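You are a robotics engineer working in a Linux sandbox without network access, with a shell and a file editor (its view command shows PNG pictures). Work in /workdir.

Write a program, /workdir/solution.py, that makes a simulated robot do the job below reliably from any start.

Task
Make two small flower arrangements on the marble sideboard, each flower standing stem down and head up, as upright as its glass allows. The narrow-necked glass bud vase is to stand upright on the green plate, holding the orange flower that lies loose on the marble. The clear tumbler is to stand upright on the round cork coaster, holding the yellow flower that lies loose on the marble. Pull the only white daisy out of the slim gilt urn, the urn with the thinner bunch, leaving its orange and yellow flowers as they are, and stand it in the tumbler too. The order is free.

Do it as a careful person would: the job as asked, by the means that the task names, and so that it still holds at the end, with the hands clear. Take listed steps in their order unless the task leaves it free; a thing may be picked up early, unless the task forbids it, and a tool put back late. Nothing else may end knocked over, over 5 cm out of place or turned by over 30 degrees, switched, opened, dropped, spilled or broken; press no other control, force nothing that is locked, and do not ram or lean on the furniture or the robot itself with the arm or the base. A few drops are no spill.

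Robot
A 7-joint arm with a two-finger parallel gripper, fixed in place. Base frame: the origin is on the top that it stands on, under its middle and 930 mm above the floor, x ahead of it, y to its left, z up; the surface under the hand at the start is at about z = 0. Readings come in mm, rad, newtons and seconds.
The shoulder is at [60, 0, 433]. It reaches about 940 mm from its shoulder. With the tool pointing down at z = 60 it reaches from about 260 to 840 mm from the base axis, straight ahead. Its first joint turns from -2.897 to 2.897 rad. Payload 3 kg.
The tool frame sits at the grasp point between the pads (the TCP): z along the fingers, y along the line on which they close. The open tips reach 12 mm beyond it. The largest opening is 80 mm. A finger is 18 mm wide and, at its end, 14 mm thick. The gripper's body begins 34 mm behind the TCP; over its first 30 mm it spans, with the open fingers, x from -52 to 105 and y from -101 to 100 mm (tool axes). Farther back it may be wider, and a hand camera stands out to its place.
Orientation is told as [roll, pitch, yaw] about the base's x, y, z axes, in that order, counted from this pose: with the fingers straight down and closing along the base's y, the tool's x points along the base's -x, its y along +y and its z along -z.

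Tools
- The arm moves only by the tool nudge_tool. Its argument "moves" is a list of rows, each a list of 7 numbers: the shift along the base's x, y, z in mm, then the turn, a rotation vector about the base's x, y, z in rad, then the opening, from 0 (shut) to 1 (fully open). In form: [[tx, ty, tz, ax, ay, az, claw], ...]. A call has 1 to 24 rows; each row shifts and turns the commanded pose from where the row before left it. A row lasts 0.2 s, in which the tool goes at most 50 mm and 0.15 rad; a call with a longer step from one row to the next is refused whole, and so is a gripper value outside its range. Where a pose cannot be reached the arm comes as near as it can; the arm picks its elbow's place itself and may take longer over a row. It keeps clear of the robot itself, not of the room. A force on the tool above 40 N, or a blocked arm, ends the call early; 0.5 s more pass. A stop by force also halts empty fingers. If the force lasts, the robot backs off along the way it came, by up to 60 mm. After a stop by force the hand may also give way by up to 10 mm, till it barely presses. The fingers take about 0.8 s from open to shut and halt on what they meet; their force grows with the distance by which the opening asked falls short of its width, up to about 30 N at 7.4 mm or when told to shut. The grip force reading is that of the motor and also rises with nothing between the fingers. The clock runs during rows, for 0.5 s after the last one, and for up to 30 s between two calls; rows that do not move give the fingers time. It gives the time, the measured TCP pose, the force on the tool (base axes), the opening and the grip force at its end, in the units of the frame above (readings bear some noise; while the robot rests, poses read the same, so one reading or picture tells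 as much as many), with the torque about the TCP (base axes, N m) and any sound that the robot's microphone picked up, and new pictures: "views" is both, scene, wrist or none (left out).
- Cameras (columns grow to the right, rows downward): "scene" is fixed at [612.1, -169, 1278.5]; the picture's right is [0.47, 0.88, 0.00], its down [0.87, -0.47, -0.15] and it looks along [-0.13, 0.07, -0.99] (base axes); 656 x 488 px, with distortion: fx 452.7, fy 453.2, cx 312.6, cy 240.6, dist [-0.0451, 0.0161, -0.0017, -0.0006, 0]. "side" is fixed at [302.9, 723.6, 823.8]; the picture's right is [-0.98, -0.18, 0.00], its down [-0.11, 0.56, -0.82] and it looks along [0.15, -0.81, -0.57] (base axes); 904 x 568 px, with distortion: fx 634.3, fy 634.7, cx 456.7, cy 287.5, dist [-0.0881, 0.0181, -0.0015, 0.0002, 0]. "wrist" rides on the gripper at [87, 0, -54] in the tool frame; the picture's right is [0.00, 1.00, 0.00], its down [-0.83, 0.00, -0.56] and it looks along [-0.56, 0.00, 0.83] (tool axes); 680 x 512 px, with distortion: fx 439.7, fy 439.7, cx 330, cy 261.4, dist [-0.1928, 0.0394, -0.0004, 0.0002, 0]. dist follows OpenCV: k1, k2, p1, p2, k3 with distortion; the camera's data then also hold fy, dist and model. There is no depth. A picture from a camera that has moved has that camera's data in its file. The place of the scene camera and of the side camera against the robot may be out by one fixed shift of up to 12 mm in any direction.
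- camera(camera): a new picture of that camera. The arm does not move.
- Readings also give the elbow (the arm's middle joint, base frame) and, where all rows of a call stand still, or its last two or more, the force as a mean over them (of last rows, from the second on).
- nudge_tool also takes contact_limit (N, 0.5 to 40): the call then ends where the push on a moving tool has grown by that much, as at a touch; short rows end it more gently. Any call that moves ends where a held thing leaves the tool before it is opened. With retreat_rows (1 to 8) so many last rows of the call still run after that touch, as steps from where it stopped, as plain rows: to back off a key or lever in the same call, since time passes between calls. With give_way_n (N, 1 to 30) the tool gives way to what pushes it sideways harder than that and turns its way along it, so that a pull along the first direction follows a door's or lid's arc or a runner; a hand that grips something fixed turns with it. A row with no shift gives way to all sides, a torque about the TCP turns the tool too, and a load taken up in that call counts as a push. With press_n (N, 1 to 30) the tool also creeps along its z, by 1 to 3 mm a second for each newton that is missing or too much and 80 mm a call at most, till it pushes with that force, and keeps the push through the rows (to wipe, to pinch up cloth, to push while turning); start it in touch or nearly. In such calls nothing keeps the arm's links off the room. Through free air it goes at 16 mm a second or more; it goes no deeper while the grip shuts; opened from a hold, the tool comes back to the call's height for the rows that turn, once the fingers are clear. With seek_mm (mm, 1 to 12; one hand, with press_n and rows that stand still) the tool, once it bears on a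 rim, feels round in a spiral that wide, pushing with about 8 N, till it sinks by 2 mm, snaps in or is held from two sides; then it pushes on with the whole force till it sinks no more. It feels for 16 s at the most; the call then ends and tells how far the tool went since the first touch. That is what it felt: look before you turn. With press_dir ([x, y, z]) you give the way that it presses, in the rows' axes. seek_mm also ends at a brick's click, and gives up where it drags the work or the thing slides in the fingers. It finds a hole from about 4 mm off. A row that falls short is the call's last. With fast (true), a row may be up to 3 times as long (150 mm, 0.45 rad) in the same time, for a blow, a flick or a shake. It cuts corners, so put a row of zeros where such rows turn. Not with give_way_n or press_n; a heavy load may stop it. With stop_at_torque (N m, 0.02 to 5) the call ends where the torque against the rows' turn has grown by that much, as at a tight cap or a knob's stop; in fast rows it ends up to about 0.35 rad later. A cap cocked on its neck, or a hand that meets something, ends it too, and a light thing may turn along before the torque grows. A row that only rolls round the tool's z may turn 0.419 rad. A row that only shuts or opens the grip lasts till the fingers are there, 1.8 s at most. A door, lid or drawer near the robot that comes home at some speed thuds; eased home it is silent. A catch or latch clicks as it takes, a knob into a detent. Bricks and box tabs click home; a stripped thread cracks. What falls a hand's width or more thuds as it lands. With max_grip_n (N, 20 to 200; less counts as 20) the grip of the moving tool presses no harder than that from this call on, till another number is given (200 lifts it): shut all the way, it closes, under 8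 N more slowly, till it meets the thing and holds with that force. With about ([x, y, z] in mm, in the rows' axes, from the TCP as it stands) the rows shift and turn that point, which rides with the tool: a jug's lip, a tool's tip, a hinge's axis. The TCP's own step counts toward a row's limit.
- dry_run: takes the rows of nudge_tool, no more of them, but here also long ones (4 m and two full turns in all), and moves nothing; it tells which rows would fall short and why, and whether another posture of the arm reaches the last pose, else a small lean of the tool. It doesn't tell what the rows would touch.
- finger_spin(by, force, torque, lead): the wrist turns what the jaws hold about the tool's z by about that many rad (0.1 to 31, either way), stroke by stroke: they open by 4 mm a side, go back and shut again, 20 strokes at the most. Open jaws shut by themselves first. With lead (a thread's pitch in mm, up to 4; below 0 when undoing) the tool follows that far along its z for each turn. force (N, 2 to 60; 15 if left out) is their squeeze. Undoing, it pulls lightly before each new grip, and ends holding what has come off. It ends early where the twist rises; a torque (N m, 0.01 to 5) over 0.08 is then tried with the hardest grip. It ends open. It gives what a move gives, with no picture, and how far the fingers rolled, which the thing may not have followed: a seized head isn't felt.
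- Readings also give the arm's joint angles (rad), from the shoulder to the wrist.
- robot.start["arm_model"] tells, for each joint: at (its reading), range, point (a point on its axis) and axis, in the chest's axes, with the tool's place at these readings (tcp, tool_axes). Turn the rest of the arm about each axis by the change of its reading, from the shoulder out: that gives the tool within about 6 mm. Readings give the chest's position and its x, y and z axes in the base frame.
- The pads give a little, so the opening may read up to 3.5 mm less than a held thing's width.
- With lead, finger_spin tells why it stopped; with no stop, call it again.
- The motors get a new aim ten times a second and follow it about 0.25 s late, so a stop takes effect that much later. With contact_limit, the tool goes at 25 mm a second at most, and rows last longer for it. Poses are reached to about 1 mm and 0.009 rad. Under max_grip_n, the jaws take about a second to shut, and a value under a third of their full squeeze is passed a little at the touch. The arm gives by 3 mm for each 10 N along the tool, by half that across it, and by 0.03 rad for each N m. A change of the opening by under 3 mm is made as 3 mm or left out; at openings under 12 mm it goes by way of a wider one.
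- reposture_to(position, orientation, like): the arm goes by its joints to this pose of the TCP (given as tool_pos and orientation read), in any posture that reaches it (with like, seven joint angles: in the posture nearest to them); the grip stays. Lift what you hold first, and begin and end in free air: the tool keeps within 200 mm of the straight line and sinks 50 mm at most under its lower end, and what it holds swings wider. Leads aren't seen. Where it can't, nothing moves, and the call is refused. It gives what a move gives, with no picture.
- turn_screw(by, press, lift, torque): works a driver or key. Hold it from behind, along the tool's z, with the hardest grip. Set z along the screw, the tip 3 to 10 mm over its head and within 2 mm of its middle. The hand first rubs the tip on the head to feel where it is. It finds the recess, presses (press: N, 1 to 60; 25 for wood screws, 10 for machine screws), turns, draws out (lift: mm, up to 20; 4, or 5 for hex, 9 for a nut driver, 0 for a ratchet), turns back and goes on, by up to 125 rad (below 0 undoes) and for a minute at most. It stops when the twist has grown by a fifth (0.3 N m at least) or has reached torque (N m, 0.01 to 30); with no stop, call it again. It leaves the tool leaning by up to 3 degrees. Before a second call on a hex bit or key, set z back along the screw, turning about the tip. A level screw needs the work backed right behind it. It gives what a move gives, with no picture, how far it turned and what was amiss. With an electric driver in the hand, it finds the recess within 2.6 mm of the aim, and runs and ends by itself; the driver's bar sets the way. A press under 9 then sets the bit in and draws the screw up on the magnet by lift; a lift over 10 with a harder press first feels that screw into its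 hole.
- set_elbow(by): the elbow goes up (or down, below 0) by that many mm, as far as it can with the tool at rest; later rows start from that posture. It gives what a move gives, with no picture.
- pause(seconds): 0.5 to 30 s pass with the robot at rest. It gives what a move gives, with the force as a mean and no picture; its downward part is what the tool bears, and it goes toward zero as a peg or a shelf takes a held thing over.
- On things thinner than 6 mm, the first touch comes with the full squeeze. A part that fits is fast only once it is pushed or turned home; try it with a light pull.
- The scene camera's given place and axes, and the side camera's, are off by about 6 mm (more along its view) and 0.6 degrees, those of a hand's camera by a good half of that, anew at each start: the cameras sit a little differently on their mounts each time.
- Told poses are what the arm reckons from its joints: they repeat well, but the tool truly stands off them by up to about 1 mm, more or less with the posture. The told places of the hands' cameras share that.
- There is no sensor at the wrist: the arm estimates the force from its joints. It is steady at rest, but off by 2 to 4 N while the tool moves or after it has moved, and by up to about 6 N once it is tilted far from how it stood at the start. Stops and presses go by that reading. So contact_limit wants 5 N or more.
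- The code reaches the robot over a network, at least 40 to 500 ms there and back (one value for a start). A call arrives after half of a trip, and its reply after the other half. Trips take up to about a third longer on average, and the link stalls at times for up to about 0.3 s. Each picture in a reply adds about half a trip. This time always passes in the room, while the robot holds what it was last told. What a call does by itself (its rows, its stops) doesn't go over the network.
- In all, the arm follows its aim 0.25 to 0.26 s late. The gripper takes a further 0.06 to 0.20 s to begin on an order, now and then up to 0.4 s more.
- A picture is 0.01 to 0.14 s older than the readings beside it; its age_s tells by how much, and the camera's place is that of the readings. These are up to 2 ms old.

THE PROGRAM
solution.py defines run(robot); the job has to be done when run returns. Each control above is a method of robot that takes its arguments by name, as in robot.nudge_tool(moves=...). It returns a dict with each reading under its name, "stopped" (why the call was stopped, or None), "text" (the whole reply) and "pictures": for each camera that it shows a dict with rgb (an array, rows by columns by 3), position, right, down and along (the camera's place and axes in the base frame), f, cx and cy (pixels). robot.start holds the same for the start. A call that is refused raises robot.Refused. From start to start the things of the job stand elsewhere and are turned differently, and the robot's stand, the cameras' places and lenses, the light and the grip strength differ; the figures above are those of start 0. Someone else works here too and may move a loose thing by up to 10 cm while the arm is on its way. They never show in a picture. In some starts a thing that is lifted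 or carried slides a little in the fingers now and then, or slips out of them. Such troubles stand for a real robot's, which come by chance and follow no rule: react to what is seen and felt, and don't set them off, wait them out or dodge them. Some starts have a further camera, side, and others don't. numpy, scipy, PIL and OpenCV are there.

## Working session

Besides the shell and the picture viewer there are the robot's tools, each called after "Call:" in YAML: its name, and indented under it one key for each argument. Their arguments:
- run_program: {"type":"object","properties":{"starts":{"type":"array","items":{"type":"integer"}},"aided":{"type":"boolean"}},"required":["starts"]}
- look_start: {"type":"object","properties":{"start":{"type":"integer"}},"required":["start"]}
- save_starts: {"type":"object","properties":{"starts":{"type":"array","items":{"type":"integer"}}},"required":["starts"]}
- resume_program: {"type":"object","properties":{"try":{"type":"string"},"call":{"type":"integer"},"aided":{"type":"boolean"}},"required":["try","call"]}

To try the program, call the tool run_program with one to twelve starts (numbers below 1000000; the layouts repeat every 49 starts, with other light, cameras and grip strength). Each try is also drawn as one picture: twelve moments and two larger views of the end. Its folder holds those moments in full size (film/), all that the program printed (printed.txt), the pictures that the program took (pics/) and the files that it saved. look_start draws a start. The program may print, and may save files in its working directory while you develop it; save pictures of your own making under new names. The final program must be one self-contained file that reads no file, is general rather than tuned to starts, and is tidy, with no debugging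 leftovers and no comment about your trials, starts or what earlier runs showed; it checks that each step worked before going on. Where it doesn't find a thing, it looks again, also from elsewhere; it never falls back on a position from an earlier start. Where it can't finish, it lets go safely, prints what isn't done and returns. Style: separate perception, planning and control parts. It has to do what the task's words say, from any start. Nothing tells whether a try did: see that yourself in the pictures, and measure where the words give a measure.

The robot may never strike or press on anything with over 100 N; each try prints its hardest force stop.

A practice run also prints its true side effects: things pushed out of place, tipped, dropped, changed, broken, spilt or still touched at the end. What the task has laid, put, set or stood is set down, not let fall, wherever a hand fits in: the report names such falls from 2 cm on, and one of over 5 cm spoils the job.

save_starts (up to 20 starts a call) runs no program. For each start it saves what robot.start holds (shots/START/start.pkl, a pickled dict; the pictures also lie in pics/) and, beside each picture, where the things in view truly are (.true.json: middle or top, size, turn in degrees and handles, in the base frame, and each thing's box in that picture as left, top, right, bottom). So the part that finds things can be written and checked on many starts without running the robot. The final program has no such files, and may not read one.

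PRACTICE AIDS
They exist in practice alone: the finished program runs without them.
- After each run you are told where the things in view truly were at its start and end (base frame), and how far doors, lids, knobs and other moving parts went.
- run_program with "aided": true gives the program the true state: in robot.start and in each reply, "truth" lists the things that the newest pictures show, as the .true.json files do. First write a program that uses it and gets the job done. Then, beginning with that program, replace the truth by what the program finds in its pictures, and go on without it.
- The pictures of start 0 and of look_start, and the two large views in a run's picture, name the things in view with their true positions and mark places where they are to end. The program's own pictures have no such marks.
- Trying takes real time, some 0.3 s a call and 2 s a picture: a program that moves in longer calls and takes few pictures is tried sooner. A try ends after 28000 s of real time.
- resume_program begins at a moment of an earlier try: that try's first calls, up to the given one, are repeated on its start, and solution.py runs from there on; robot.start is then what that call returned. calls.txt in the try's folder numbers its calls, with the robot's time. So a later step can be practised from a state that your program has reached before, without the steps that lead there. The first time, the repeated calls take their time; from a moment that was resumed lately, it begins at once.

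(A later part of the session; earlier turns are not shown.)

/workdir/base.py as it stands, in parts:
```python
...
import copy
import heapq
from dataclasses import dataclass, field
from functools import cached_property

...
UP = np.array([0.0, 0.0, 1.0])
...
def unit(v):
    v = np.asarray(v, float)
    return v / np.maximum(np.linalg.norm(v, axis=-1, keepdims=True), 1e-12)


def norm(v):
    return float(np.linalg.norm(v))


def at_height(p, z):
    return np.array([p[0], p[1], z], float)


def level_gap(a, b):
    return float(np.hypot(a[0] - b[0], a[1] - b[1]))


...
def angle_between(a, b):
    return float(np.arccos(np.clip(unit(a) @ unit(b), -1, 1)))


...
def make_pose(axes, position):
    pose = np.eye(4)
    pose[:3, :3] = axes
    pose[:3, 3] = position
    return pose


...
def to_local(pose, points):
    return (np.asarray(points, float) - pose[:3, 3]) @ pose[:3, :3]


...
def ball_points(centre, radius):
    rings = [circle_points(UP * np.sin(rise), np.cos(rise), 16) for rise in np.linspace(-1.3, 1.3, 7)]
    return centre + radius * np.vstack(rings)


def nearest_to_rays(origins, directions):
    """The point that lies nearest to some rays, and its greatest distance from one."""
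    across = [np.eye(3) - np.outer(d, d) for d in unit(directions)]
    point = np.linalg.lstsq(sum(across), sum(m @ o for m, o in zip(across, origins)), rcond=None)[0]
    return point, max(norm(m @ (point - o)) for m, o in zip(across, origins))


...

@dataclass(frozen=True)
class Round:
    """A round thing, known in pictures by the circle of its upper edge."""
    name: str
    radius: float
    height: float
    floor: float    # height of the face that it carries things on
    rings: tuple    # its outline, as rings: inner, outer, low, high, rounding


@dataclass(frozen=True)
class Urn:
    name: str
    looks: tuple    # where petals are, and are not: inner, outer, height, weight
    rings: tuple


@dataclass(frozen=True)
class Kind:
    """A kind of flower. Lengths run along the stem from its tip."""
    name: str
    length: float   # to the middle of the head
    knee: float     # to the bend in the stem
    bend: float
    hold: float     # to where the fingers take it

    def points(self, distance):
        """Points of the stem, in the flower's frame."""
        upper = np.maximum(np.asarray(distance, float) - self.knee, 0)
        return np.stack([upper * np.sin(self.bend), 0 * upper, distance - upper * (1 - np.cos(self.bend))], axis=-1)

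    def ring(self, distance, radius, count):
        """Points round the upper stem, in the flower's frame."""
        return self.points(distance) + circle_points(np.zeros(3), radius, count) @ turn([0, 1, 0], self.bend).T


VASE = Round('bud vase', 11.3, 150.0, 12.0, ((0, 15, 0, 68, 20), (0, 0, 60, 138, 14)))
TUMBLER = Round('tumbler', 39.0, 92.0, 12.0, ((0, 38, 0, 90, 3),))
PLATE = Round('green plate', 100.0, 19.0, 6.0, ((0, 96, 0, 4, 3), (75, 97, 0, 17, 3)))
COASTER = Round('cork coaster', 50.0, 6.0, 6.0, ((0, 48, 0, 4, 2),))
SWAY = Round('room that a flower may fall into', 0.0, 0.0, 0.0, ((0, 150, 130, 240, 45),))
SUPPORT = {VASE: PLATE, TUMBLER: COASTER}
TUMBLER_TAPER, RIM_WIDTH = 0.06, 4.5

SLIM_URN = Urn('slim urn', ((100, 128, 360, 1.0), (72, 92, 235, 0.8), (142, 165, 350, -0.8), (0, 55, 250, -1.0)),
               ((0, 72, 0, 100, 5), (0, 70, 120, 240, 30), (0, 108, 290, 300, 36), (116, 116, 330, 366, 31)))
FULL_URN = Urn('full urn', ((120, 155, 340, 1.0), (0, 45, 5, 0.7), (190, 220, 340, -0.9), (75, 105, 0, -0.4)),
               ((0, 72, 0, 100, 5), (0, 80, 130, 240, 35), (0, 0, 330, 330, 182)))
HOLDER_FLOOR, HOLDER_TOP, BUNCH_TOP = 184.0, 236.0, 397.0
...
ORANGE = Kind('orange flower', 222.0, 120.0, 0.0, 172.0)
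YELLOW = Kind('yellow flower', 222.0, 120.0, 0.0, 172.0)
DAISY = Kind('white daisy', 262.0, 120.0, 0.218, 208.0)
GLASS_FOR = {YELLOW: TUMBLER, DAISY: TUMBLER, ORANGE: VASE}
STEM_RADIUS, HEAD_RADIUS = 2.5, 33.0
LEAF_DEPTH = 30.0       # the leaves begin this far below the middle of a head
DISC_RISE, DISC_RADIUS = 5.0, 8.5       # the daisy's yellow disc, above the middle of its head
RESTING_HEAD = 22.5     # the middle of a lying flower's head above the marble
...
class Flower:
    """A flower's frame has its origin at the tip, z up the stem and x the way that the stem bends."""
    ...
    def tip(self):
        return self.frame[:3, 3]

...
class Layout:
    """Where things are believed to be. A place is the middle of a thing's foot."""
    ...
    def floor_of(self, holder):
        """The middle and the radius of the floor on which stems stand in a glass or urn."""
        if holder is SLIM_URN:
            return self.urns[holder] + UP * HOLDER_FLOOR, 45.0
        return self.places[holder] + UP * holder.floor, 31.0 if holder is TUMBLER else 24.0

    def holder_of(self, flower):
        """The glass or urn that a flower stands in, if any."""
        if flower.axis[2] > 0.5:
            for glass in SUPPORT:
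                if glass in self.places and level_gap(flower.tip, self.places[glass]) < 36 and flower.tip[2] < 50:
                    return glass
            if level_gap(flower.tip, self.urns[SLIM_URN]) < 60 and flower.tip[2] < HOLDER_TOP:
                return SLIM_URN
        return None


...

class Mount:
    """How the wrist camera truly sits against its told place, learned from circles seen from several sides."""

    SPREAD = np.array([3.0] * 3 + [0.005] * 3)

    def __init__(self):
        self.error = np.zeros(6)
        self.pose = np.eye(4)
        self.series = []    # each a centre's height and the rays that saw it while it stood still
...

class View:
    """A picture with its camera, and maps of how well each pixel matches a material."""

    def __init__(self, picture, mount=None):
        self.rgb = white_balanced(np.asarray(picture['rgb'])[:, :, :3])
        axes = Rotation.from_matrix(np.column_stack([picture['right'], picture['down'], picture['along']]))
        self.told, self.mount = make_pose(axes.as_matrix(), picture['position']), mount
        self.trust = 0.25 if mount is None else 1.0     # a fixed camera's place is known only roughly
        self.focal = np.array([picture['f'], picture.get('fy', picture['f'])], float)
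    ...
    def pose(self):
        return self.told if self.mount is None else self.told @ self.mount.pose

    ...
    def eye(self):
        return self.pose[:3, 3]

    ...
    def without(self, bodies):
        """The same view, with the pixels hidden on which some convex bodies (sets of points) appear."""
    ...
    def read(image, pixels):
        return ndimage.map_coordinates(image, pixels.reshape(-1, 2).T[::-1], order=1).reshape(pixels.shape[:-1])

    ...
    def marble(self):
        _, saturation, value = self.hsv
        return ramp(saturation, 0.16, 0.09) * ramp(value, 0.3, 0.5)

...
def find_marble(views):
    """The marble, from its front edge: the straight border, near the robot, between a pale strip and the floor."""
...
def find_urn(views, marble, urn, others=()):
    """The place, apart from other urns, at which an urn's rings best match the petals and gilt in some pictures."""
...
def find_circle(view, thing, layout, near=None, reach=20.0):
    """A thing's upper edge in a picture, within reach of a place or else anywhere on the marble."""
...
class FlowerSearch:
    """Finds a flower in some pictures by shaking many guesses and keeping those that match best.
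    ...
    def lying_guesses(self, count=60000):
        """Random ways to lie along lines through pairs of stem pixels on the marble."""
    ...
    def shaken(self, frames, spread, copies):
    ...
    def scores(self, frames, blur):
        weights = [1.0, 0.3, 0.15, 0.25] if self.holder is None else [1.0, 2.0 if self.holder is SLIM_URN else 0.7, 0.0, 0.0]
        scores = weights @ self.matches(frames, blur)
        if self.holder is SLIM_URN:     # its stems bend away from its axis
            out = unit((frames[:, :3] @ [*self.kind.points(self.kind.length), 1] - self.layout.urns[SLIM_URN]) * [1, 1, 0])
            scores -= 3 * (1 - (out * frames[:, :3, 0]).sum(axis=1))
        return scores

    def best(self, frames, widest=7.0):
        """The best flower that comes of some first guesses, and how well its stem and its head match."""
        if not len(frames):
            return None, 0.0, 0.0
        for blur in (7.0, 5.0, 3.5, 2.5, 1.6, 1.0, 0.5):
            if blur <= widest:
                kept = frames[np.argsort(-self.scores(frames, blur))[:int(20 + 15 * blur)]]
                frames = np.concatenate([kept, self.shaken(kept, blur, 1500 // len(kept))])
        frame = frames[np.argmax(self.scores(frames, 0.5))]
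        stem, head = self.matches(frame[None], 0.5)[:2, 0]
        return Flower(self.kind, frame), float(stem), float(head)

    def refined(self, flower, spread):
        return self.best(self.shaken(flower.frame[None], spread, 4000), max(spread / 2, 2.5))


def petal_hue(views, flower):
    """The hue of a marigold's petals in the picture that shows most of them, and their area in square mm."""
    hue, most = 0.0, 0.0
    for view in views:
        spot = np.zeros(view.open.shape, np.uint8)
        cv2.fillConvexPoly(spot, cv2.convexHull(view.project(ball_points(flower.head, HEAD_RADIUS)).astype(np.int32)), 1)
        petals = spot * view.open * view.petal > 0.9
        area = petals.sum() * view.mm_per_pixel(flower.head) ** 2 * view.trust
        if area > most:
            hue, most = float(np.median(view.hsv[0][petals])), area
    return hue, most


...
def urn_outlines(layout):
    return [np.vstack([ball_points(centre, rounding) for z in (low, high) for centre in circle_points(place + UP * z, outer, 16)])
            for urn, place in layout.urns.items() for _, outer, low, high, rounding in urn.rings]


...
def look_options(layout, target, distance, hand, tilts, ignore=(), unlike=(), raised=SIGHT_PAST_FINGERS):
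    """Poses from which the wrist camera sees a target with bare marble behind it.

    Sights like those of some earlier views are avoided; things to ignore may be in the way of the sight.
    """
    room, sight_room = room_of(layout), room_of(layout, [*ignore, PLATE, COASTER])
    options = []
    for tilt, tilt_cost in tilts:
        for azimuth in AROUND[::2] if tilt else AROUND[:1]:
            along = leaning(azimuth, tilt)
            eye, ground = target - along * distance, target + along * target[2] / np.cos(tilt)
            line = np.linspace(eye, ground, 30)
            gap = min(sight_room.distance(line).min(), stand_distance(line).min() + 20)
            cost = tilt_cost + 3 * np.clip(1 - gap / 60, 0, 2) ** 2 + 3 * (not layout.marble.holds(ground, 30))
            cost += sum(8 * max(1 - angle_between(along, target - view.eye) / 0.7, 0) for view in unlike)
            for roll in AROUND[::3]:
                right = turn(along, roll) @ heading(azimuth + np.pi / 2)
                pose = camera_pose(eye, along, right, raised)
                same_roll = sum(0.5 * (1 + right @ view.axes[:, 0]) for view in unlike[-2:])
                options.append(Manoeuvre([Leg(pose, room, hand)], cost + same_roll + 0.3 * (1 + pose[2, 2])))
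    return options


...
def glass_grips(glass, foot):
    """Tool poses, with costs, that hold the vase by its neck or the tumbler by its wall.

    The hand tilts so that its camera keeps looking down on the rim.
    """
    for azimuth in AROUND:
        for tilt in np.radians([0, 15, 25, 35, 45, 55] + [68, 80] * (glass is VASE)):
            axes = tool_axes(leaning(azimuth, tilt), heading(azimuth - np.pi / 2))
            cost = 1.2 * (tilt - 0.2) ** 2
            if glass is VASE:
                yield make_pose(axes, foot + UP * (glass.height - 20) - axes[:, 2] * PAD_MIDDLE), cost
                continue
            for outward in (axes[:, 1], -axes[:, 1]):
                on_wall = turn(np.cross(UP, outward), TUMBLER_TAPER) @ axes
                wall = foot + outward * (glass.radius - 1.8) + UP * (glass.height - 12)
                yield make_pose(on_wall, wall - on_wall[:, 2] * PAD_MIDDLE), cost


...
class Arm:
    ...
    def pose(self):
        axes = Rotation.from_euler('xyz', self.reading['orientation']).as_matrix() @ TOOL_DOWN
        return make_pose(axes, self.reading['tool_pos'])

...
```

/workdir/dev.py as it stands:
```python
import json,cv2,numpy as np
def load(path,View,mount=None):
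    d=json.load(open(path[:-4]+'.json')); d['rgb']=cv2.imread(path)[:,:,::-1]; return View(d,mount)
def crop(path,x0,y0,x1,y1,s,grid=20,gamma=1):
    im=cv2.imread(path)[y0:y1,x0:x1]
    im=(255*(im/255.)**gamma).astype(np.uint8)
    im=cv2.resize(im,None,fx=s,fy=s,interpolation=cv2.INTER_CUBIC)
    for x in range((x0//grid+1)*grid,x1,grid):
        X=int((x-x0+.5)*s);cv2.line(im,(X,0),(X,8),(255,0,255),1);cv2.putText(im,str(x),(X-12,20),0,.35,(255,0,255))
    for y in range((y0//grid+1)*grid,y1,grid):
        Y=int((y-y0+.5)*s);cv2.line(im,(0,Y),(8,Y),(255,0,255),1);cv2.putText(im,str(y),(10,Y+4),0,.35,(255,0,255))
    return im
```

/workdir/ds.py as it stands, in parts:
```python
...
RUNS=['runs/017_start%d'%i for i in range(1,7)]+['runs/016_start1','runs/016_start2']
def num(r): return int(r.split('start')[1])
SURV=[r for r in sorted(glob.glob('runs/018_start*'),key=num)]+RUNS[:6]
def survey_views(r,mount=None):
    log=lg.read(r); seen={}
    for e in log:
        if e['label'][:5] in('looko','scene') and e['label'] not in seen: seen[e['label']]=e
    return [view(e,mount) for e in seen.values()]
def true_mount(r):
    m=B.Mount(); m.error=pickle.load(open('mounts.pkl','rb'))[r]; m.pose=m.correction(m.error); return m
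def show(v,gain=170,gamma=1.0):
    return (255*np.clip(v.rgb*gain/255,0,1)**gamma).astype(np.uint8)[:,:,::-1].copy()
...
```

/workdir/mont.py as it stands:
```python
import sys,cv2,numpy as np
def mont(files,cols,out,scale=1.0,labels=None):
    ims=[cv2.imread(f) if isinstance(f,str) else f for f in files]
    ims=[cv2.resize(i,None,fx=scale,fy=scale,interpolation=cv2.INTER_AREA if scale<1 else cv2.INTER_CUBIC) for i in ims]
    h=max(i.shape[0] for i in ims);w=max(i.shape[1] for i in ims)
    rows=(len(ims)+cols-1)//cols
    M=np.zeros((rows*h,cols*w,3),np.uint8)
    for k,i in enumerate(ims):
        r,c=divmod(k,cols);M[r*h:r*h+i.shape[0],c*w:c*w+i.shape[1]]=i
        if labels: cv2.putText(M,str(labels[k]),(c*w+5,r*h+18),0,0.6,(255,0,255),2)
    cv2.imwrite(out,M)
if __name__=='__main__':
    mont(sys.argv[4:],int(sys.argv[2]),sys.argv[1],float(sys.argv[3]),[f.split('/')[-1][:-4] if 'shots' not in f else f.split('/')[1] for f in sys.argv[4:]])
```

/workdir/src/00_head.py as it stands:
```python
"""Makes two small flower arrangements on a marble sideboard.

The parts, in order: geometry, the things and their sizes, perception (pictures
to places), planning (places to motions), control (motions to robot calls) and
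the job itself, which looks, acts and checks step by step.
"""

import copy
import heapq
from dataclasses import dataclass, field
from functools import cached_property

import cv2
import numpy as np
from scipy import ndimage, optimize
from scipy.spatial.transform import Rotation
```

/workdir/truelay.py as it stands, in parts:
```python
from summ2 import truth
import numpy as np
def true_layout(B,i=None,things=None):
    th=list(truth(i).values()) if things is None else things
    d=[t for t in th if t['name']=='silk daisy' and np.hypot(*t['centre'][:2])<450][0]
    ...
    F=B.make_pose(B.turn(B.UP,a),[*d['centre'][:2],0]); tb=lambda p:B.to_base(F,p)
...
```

```bash
cd /workdir; python3 - <<'E'
import re
def sub(path,pairs):
    s=open(path).read()
    for a,b in pairs:
        assert a in s,(path,a)
        s=s.replace(a,b)
    open(path,'w').write(s)
sub('src/00_head.py',[("import heapq\n","import heapq\nfrom collections import Counter\n")])
s=open('src/10_geometry.py').read(); s=s[:s.index('def nearest_to_rays')]; open('src/10_geometry.py','w').write(s)
sub('src/15_things.py',[
("Round('bud vase', 11.3, 150.0,","Round('bud vase', 11.0, 149.7,"),
("Round('tumbler', 39.0, 92.0,","Round('tumbler', 38.8, 91.2,"),
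("Round('green plate', 100.0, 19.0,","Round('green plate', 99.2, 19.5,"),
("Round('cork coaster', 50.0, 6.0,","Round('cork coaster', 50.3, 3.0,"),
("DISC_RISE, DISC_RADIUS = 5.0,","DISC_RISE, DISC_RADIUS = 4.0,"),
("""            if level_gap(flower.tip, self.urns[SLIM_URN]) < 60 and flower.tip[2] < HOLDER_TOP:
                return SLIM_URN
        return None
""","""            if flower.tip[2] > HOLDER_FLOOR - 10 and level_gap(flower.tip, self.urns[SLIM_URN]) < 60:
                return SLIM_URN
        return None

    def kinds_in(self, glass):
        return [kind for kind, flower in self.flowers.items() if self.holder_of(flower) is glass]

    def knows(self, thing):
        return thing in self.urns or thing in self.places or thing in self.flowers

    def is_done(self, thing):
        \"\"\"Whether a glass stands on its support, or a flower upright in its glass.\"\"\"
        if thing in SUPPORT:
            support = SUPPORT[thing]
            return (self.knows(thing) and self.knows(support)
                    and level_gap(self.places[thing], self.places[support]) < OFF_CENTRE[support])
        return thing in self.kinds_in(GLASS_FOR[thing]) and angle_between(self.flowers[thing].axis, UP) < MOST_LEAN
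"""),
("TUMBLER_TAPER, RIM_WIDTH =","OFF_CENTRE = {PLATE: 16.0, COASTER: 10.0}   # how far from its middle a glass may stand\nTUMBLER_TAPER, RIM_WIDTH ="),
("STEM_RADIUS, HEAD_RADIUS = 2.5, 33.0\n","MOST_LEAN = 0.3         # of a flower that counts as upright\nSTEM_RADIUS, HEAD_RADIUS = 2.5, 33.0\n"),
])
s=open('src/20_camera.py').read()
a,b=s.index('class Mount:'),s.index('class View:')
s=s[:a]+'''@dataclass
class Sightings:
    """The wrist camera's sights of a circle's centre while it stood still: told poses, and rays in the camera's frame."""
    height: float
    poses: list = field(default_factory=list)
    rays: list = field(default_factory=list)

    def hits(self, correction):
        """Where the rays meet the circle's level, and one over the noise of each."""
        poses = np.array(self.poses) @ correction
        rays = np.einsum('nij,nj->ni', poses[:, :3, :3], self.rays)
        lengths = (self.height - poses[:, 2, 3]) / rays[:, 2]
        return poses[:, :2, 3] + rays[:, :2] * lengths[:, None], -rays[:, 2] / (0.4 + lengths / 700)


class Mount:
    """How the wrist camera truly sits against its told place, learned from circles seen from several sides."""

    SPREAD = np.array([3.0] * 3 + [0.005] * 3)

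    def __init__(self):
        self.error, self.pose, self.series = np.zeros(6), np.eye(4), []

    @staticmethod
    def correction(error):
        return make_pose(Rotation.from_rotvec(error[3:]).as_matrix(), error[:3])

    def misses(self, error):
        """By how many times their noise the rays of each series miss their common centre."""
        misses = [error / self.SPREAD]
        for sightings in self.series:
            hits, weights = sightings.hits(self.correction(error))
            misses.append(((hits - np.average(hits, 0, weights ** 2)) * weights[:, None]).ravel())
        return np.concatenate(misses)

    def adjust(self):
        self.error = optimize.least_squares(self.misses, self.error, x_scale=self.SPREAD, loss='soft_l1').x
        self.pose = self.correction(self.error)


'''+s[b:]
open('src/20_camera.py','w').write(s)
sub('src/36_moves.py',[("view.axes[:, 0]","view.pose[:3, 0]"),("(glass.radius - 1.8) + UP * (glass.height - 12)","(glass.radius - 1.6) + UP * (glass.height - 11)")])
sub('src/24_flowers.py',[("""

    def refined(self, flower, spread):
        return self.best(self.shaken(flower.frame[None], spread, 4000), max(spread / 2, 2.5))
""","\n"),("def best(self, frames, widest=7.0):","def best(self, frames):"),
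("""            if blur <= widest:
                kept = frames[np.argsort(-self.scores(frames, blur))[:int(20 + 15 * blur)]]
                frames = np.concatenate([kept, self.shaken(kept, blur, 1500 // len(kept))])
""","""            kept = frames[np.argsort(-self.scores(frames, blur))[:int(20 + 15 * blur)]]
            frames = np.concatenate([kept, self.shaken(kept, blur, 1500 // len(kept))])
""")])
E
cat > src/28_observer.py <<'E'
# =============================================================================
# Perception: keeping the layout up to date
# =============================================================================

THINGS = (SLIM_URN, FULL_URN, PLATE, COASTER, VASE, TUMBLER, DAISY, YELLOW, ORANGE)
FROM_AFAR, FROM_NEAR = 0.1, 0.3     # how well a flower's stem has to match


class Observer:
    """Holds the layout and changes it by what pictures show."""

    def __init__(self):
        self.layout, self.mount, self.sightings = Layout(), Mount(), {}
        self.hue_between = 39.5     # between the two marigolds' hues

    @property
    def missing(self):
        return [thing for thing in THINGS if not self.layout.knows(thing)]

    def forget(self, *things):
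        for thing in things:
            for table in (self.layout.places, self.layout.flowers, self.sightings):
                table.pop(thing, None)

    def past_urns(self, views):
        outlines = urn_outlines(self.layout)
        return [view.without(outlines) for view in views]

    def note(self, thing, view, circle):
        """Takes in one sight of a round thing; the last few sights of it, unmoved, give its place."""
        places, sightings = self.layout.places, self.sightings.get(thing)
        if view.mount is None:
            places.setdefault(thing, circle.centre - UP * thing.height)
            return
        if sightings is None or norm(circle.centre - UP * thing.height - places[thing]) > 8 + 10 / sightings.hits(self.mount.pose)[1].max():
            sightings = self.sightings[thing] = Sightings(circle.centre[2])
            if thing is not COASTER:    # its edge has no sharp height
                self.mount.series.append(sightings)
        sightings.poses.append(view.told)
        sightings.rays.append(unit(to_local(view.pose, circle.centre)))
        self.mount.adjust()
        for known, sightings in self.sightings.items():
            hits, weights = sightings.hits(self.mount.pose)
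            places[known] = at_height(np.average(hits[-3:], 0, weights[-3:] ** 2), sightings.height - known.height)

    def spot(self, thing, view, reach=30.0):
        """Measures a round thing near its believed place, and tells whether it was seen."""
        circle = find_circle(self.past_urns([view])[0], thing, self.layout, self.layout.places[thing], reach)
        if circle:
            self.note(thing, view, circle)
        return circle is not None

    def search_round(self, thing, views):
        found = [(circle, view) for view in views if (circle := find_circle(view, thing, self.layout))]
        found = [(circle, view) for circle, view in found if thing is not VASE or circle.share > 0.72]
        if found:
            circle, best = max(found, key=lambda pair: pair[0].share + 0.3 * pair[1].trust)
            self.note(thing, best, circle)
            for view in views:
                if view is not best and view.mount:
                    self.spot(thing, view, 35.0)

    def match_flower(self, kind, views, holder, least, others, near=None):
        """A flower of some shape in a holder or lying, maybe near a guess, apart from other flowers."""
        if holder is not SLIM_URN:
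            heads = [ball_points(other.head, HEAD_RADIUS) for other in others if kind is not DAISY]
            views = [view.without(heads) for view in self.past_urns(views)]
        about = near.head if near else self.layout.floor_of(holder)[0] + UP * 180 if holder else self.layout.marble.along * 450
        search = FlowerSearch(views, self.layout, kind, holder, about, others)
        guesses = search.guesses() if holder else search.shaken(near.frame[None], 15.0, 5000) if near else search.lying_guesses()
        flower, stem, head = search.best(guesses)
        hidden_stem = holder is SLIM_URN and least == FROM_AFAR
        return flower if head > least + 0.1 and (stem > least or hidden_stem) else None

    def marigold_kind(self, hue):
        return YELLOW if hue > self.hue_between else ORANGE

    def measure_flower(self, kind, views, holder):
        """Measures a flower from near, in a holder or where it is believed to lie, and tells whether it is there."""
        flowers = self.layout.flowers
        others = [flower for flower in flowers.values() if flower.kind is not kind]
        flower = self.match_flower(kind, views, holder, FROM_NEAR, others, None if holder else flowers[kind])
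        if flower and not holder and kind is not DAISY and self.marigold_kind(petal_hue(views, flower)) is not kind:
            flower = None
        self.forget(kind)
        if flower:
            flowers[kind] = flower
        return flower is not None

    def search_flowers(self, views):
        flowers, glasses = self.layout.flowers, [glass for glass in SUPPORT if self.layout.knows(glass)]
        for holder in (SLIM_URN, *glasses, None):
            if DAISY not in flowers and (daisy := self.match_flower(DAISY, views, holder, FROM_AFAR, flowers.values())):
                flowers[DAISY] = daisy
        wanted, found = [kind for kind in (ORANGE, YELLOW) if kind not in flowers], []
        for holder in (None, None, *glasses):
            if len(found) < len(wanted) and (flower := self.match_flower(YELLOW, views, holder, FROM_AFAR, [*flowers.values(), *found])):
                found.append(flower)
        hues = [petal_hue(views, flower) for flower in found]
        if len(hues) == 2 and abs(hues[0] - hues[1]) > 3:
            self.hue_between = np.mean(hues)
        for flower, hue in zip(found, hues):
            kind = self.marigold_kind(hue)
            flowers.setdefault(kind, Flower(kind, flower.frame))

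    def survey(self, views):
        """Searches some pictures for all that is missing."""
        layout = self.layout
        layout.marble = layout.marble or find_marble(views)
        for urn in (SLIM_URN, FULL_URN):
            if not layout.knows(urn):
                place = find_urn(views, layout.marble, urn, layout.urns.values()) if layout.marble else None
                if place is None:
                    return
                layout.urns[urn] = place
        for thing in self.missing:
            if isinstance(thing, Round):
                self.search_round(thing, self.past_urns(views))
        self.search_flowers(views)


E
python3 - <<'E'
def sub(path,pairs):
    s=open(path).read()
    for a,b in pairs:
        assert a in s,(path,a)
        s=s.replace(a,b)
    open(path,'w').write(s)
sub('/workdir/src/24_flowers.py',[("""in the picture that shows most of them, and their area in square mm.""","in the picture that shows most of them."),("    return hue, most\n","    return hue\n")])
s=open('/workdir/src/26_held.py').read().rstrip('\n')+'\n\n\n'; open('/workdir/src/26_held.py','w').write(s)
E
cat src/[0-4]*.py > base.py; cat > t.py <<'E'
from ds import *
mounts=pickle.load(open('mounts.pkl','rb'))
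for r in SURV:
    i=num(r); L,F=true_layout(B,i); o=B.Observer(); vs=survey_views(r,o.mount); t0=time.time()
    o.survey(vs); M=o.layout
    print(i,[t.name for t in o.missing],' '.join(f'{t.name[:4]} {B.level_gap(M.places[t],L.places[t]):.1f}' for t in M.places),'|',' '.join(f'{k.name[:3]} {B.norm(M.flowers[k].head-L.flowers[k].head):.0f}' for k in M.flowers),o.mount.error*[1,1,1,57,57,57],mounts[r]*[1,1,1,57,57,57] if r in mounts else '',f'{o.hue_between:.1f} {time.time()-t0:.1f}s',flush=True)
E
python3 t.py
```

```text
0 [] gree 3.2 cork 3.0 bud  3.0 tumb 4.4 | whi 3 ora 3 yel 2 [-0.4 -1.5 -0.6  0.2 -0.1  0.2]  38.9 4.1s
7 [] gree 1.5 cork 1.3 bud  1.8 tumb 3.5 | whi 10 yel 2 ora 3 [ 0.6  1.4  0.8 -0.3  0.1 -0.2]  39.4 4.1s
10 [] gree 5.6 cork 5.6 bud  4.0 tumb 7.8 | whi 3 yel 2 ora 3 [-0.4  0.2 -0.4 -0.1 -0.1 -0. ]  39.4 3.9s
13 [] gree 2.3 cork 2.7 bud  3.7 tumb 4.0 | whi 5 yel 2 ora 3 [-0.3  0.6 -0.2 -0.1 -0.1 -0.1]  40.6 3.9s
14 [] gree 4.4 cork 3.9 bud  2.3 tumb 4.5 | whi 11 yel 3 ora 4 [ 0.4  1.3  0.6 -0.2  0.1 -0.1]  39.3 3.9s
17 [] gree 6.9 cork 5.9 bud  4.5 tumb 8.8 | whi 4 yel 3 ora 4 [-1.  -0.9 -1.2  0.1 -0.2  0.1]  38.8 3.9s
21 [] gree 6.0 cork 5.8 bud  6.0 tumb 8.0 | whi 21 yel 3 ora 4 [-0.8  0.1 -0.8 -0.1 -0.1 -0. ]  39.0 4.1s
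26 [] gree 7.0 cork 5.9 bud  4.5 tumb 8.7 | whi 15 yel 4 ora 5 [-0.8 -0.2 -0.8  0.  -0.1 -0. ]  38.2 4.1s
34 [] gree 2.0 cork 1.4 bud  1.0 tumb 2.6 | whi 2 yel 1 ora 1 [-1.   1.  -0.8 -0.2 -0.2 -0.2]  39.7 4.1s
42 [] gree 3.5 cork 3.4 bud  2.4 tumb 4.5 | whi 2 yel 2 ora 2 [-0.5 -1.8 -0.7  0.2 -0.1  0.2]  39.0 4.1s
45 [] gree 4.3 cork 3.7 bud  2.3 tumb 6.0 | whi 3 yel 1 ora 2 [-0.5 -0.1 -0.5 -0.  -0.1 -0. ]  39.6 4.0s
52 [] gree 8.6 cork 6.3 bud  4.2 tumb 12.1 | whi 3 yel 2 ora 4 [-0.6 -1.2 -0.8  0.2 -0.1  0.1]  38.9 4.1s
1 [] gree 4.6 cork 4.1 bud  3.2 tumb 5.3 | whi 1 yel 3 ora 2 [ 0.6  1.9  0.8 -0.3  0.1 -0.2] [-2.8 -0.3  4.5 -0.3  0.2 -0.5] 38.9 3.3s
2 [] gree 9.2 cork 7.1 bud  4.2 tumb 8.5 | whi 21 yel 5 ora 5 [ 0.3  0.4  0.4 -0.1  0.  -0. ] [ 0.8  2.4 -2.3  0.2  0.4 -0.2] 38.4 3.3s
3 [] gree 4.0 cork 2.8 bud  2.4 tumb 6.1 | whi 4 ora 2 yel 1 [ 0.1  0.   0.1 -0.   0.  -0. ] [ 3.4 -2.  -4.1 -0.1  0.  -0.1] 39.0 3.4s
4 [] gree 9.2 cork 11.2 bud  9.7 tumb 10.5 | whi 7 yel 9 ora 8 [-0.5 -1.6 -0.6  0.4 -0.1  0.2] [ 1.1  5.5 -1.9  0.1 -0.3  0.6] 39.5 3.2s
5 [] gree 0.9 cork 0.7 bud  1.5 tumb 1.3 | whi 14 yel 1 ora 2 [ 1.1 -0.7  0.9  0.1  0.2  0.1] [ 0.9 -1.7  3.5  0.1  0.2  0.1] 39.2 3.3s
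6 [] gree 4.8 cork 3.4 bud  3.1 tumb 3.8 | whi 3 yel 2 ora 2 [ 0.6 -0.2  0.6  0.   0.1  0. ] [ 1.5 -1.8 -0.5  0.2  0.1 -0.3] 39.1 3.4s
```

```bash
cd /workdir; cat > t.py <<'E'
from ds import *
from mont import mont
mounts=pickle.load(open('mounts.pkl','rb'))
NAMES={'bud vase':B.VASE,'tumbler':B.TUMBLER,'side plate':B.PLATE,'coaster':B.COASTER}; KEY={v:k for k,v in NAMES.items()}
ims=[];labs=[]
for r in RUNS:
    log=lg.read(r); m=true_mount(r) if r in mounts else B.Mount(); L,F=true_layout(B,num(r)); out=[]
    for e in log:
        for g in B.SUPPORT:
            if e['label'] in [g.name+' '+w for w in('approach0','approach1','over','left')]:
                w=e['label'].split()[-1]; th=B.SUPPORT[g] if w=='over' else g
                for k,t in NAMES.items():
                    c=np.array(e['true'][k].get('centre',e['true'][k].get('top')),float); L.places[t]=B.at_height(c,6 if (t in B.SUPPORT and w=='left') else 0)
                v=view(e,m); c=B.find_circle(v,th,L,L.places[th],130)
                out.append(f'{g.name[:3]} {w[:2]}{w[-1]} '+(f'{B.level_gap(c.centre,L.places[th]):.1f}/{c.share:.2f}' if c else 'NONE'))
                if w=='over': ims.append(show(v)); labs.append(r[5:]+out[-1])
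    print(r[5:],'; '.join(out))
mont(ims,4,'v/a.png',0.45,labs)
E
python3 t.py
```

```text
017_start1 bud ap0 0.5/1.00; bud ap1 0.3/1.00; bud ovr 0.5/0.71; bud let 0.6/0.99; tum ap0 0.7/0.85; tum ap1 0.7/0.76; tum ovr 3.0/0.61; tum let 0.7/0.85
017_start2 bud ap0 0.4/1.00; bud ap1 0.8/1.00; bud ovr 0.6/0.71; bud let 1.1/1.00; tum ap0 1.1/0.88; tum ap1 1.4/0.76; tum ovr 1.3/0.62; tum let 0.7/0.90
017_start3 bud ap0 0.5/1.00; bud ap1 0.6/1.00; bud ovr 0.5/0.46; bud let 0.5/0.99; tum ap0 0.7/0.79; tum ap1 0.7/0.64; tum ovr NONE; tum let 0.3/0.79
017_start4 bud ap0 0.9/1.00; bud ap1 1.1/1.00; bud ovr NONE; bud let 0.5/0.69; tum ap0 0.2/0.79; tum ap1 0.5/0.69; tum ovr NONE; tum let 0.2/0.81
017_start5 bud ap0 0.2/1.00; bud ap1 0.5/1.00; bud ovr 1.0/0.57; bud let 0.6/0.93; tum ap0 NONE; tum ap0 1.5/0.90; tum ap1 1.7/0.79; tum ovr 1.4/0.61; tum let 0.8/0.92
017_start6 bud ap0 0.2/1.00; bud ap1 0.2/1.00; bud ovr 0.4/0.85; bud let 0.4/1.00; tum ap0 0.6/0.90; tum ap1 0.5/0.76; tum ovr 0.6/0.79; tum let 0.8/0.90
016_start1 bud ap0 0.5/1.00; bud ap1 0.5/1.00; bud ovr 0.3/0.72; bud let 0.3/1.00; tum ap0 0.8/0.86; tum ap1 0.7/0.76; tum ovr 2.9/0.58; tum let 1.3/0.86
016_start2 bud ap0 0.5/1.00; bud ap1 0.4/1.00; bud ovr 0.2/0.71; bud let 0.4/1.00; tum ap0 1.0/0.88; tum ap1 1.6/0.76; tum ovr 3.2/0.62; tum let 0.4/0.88
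```

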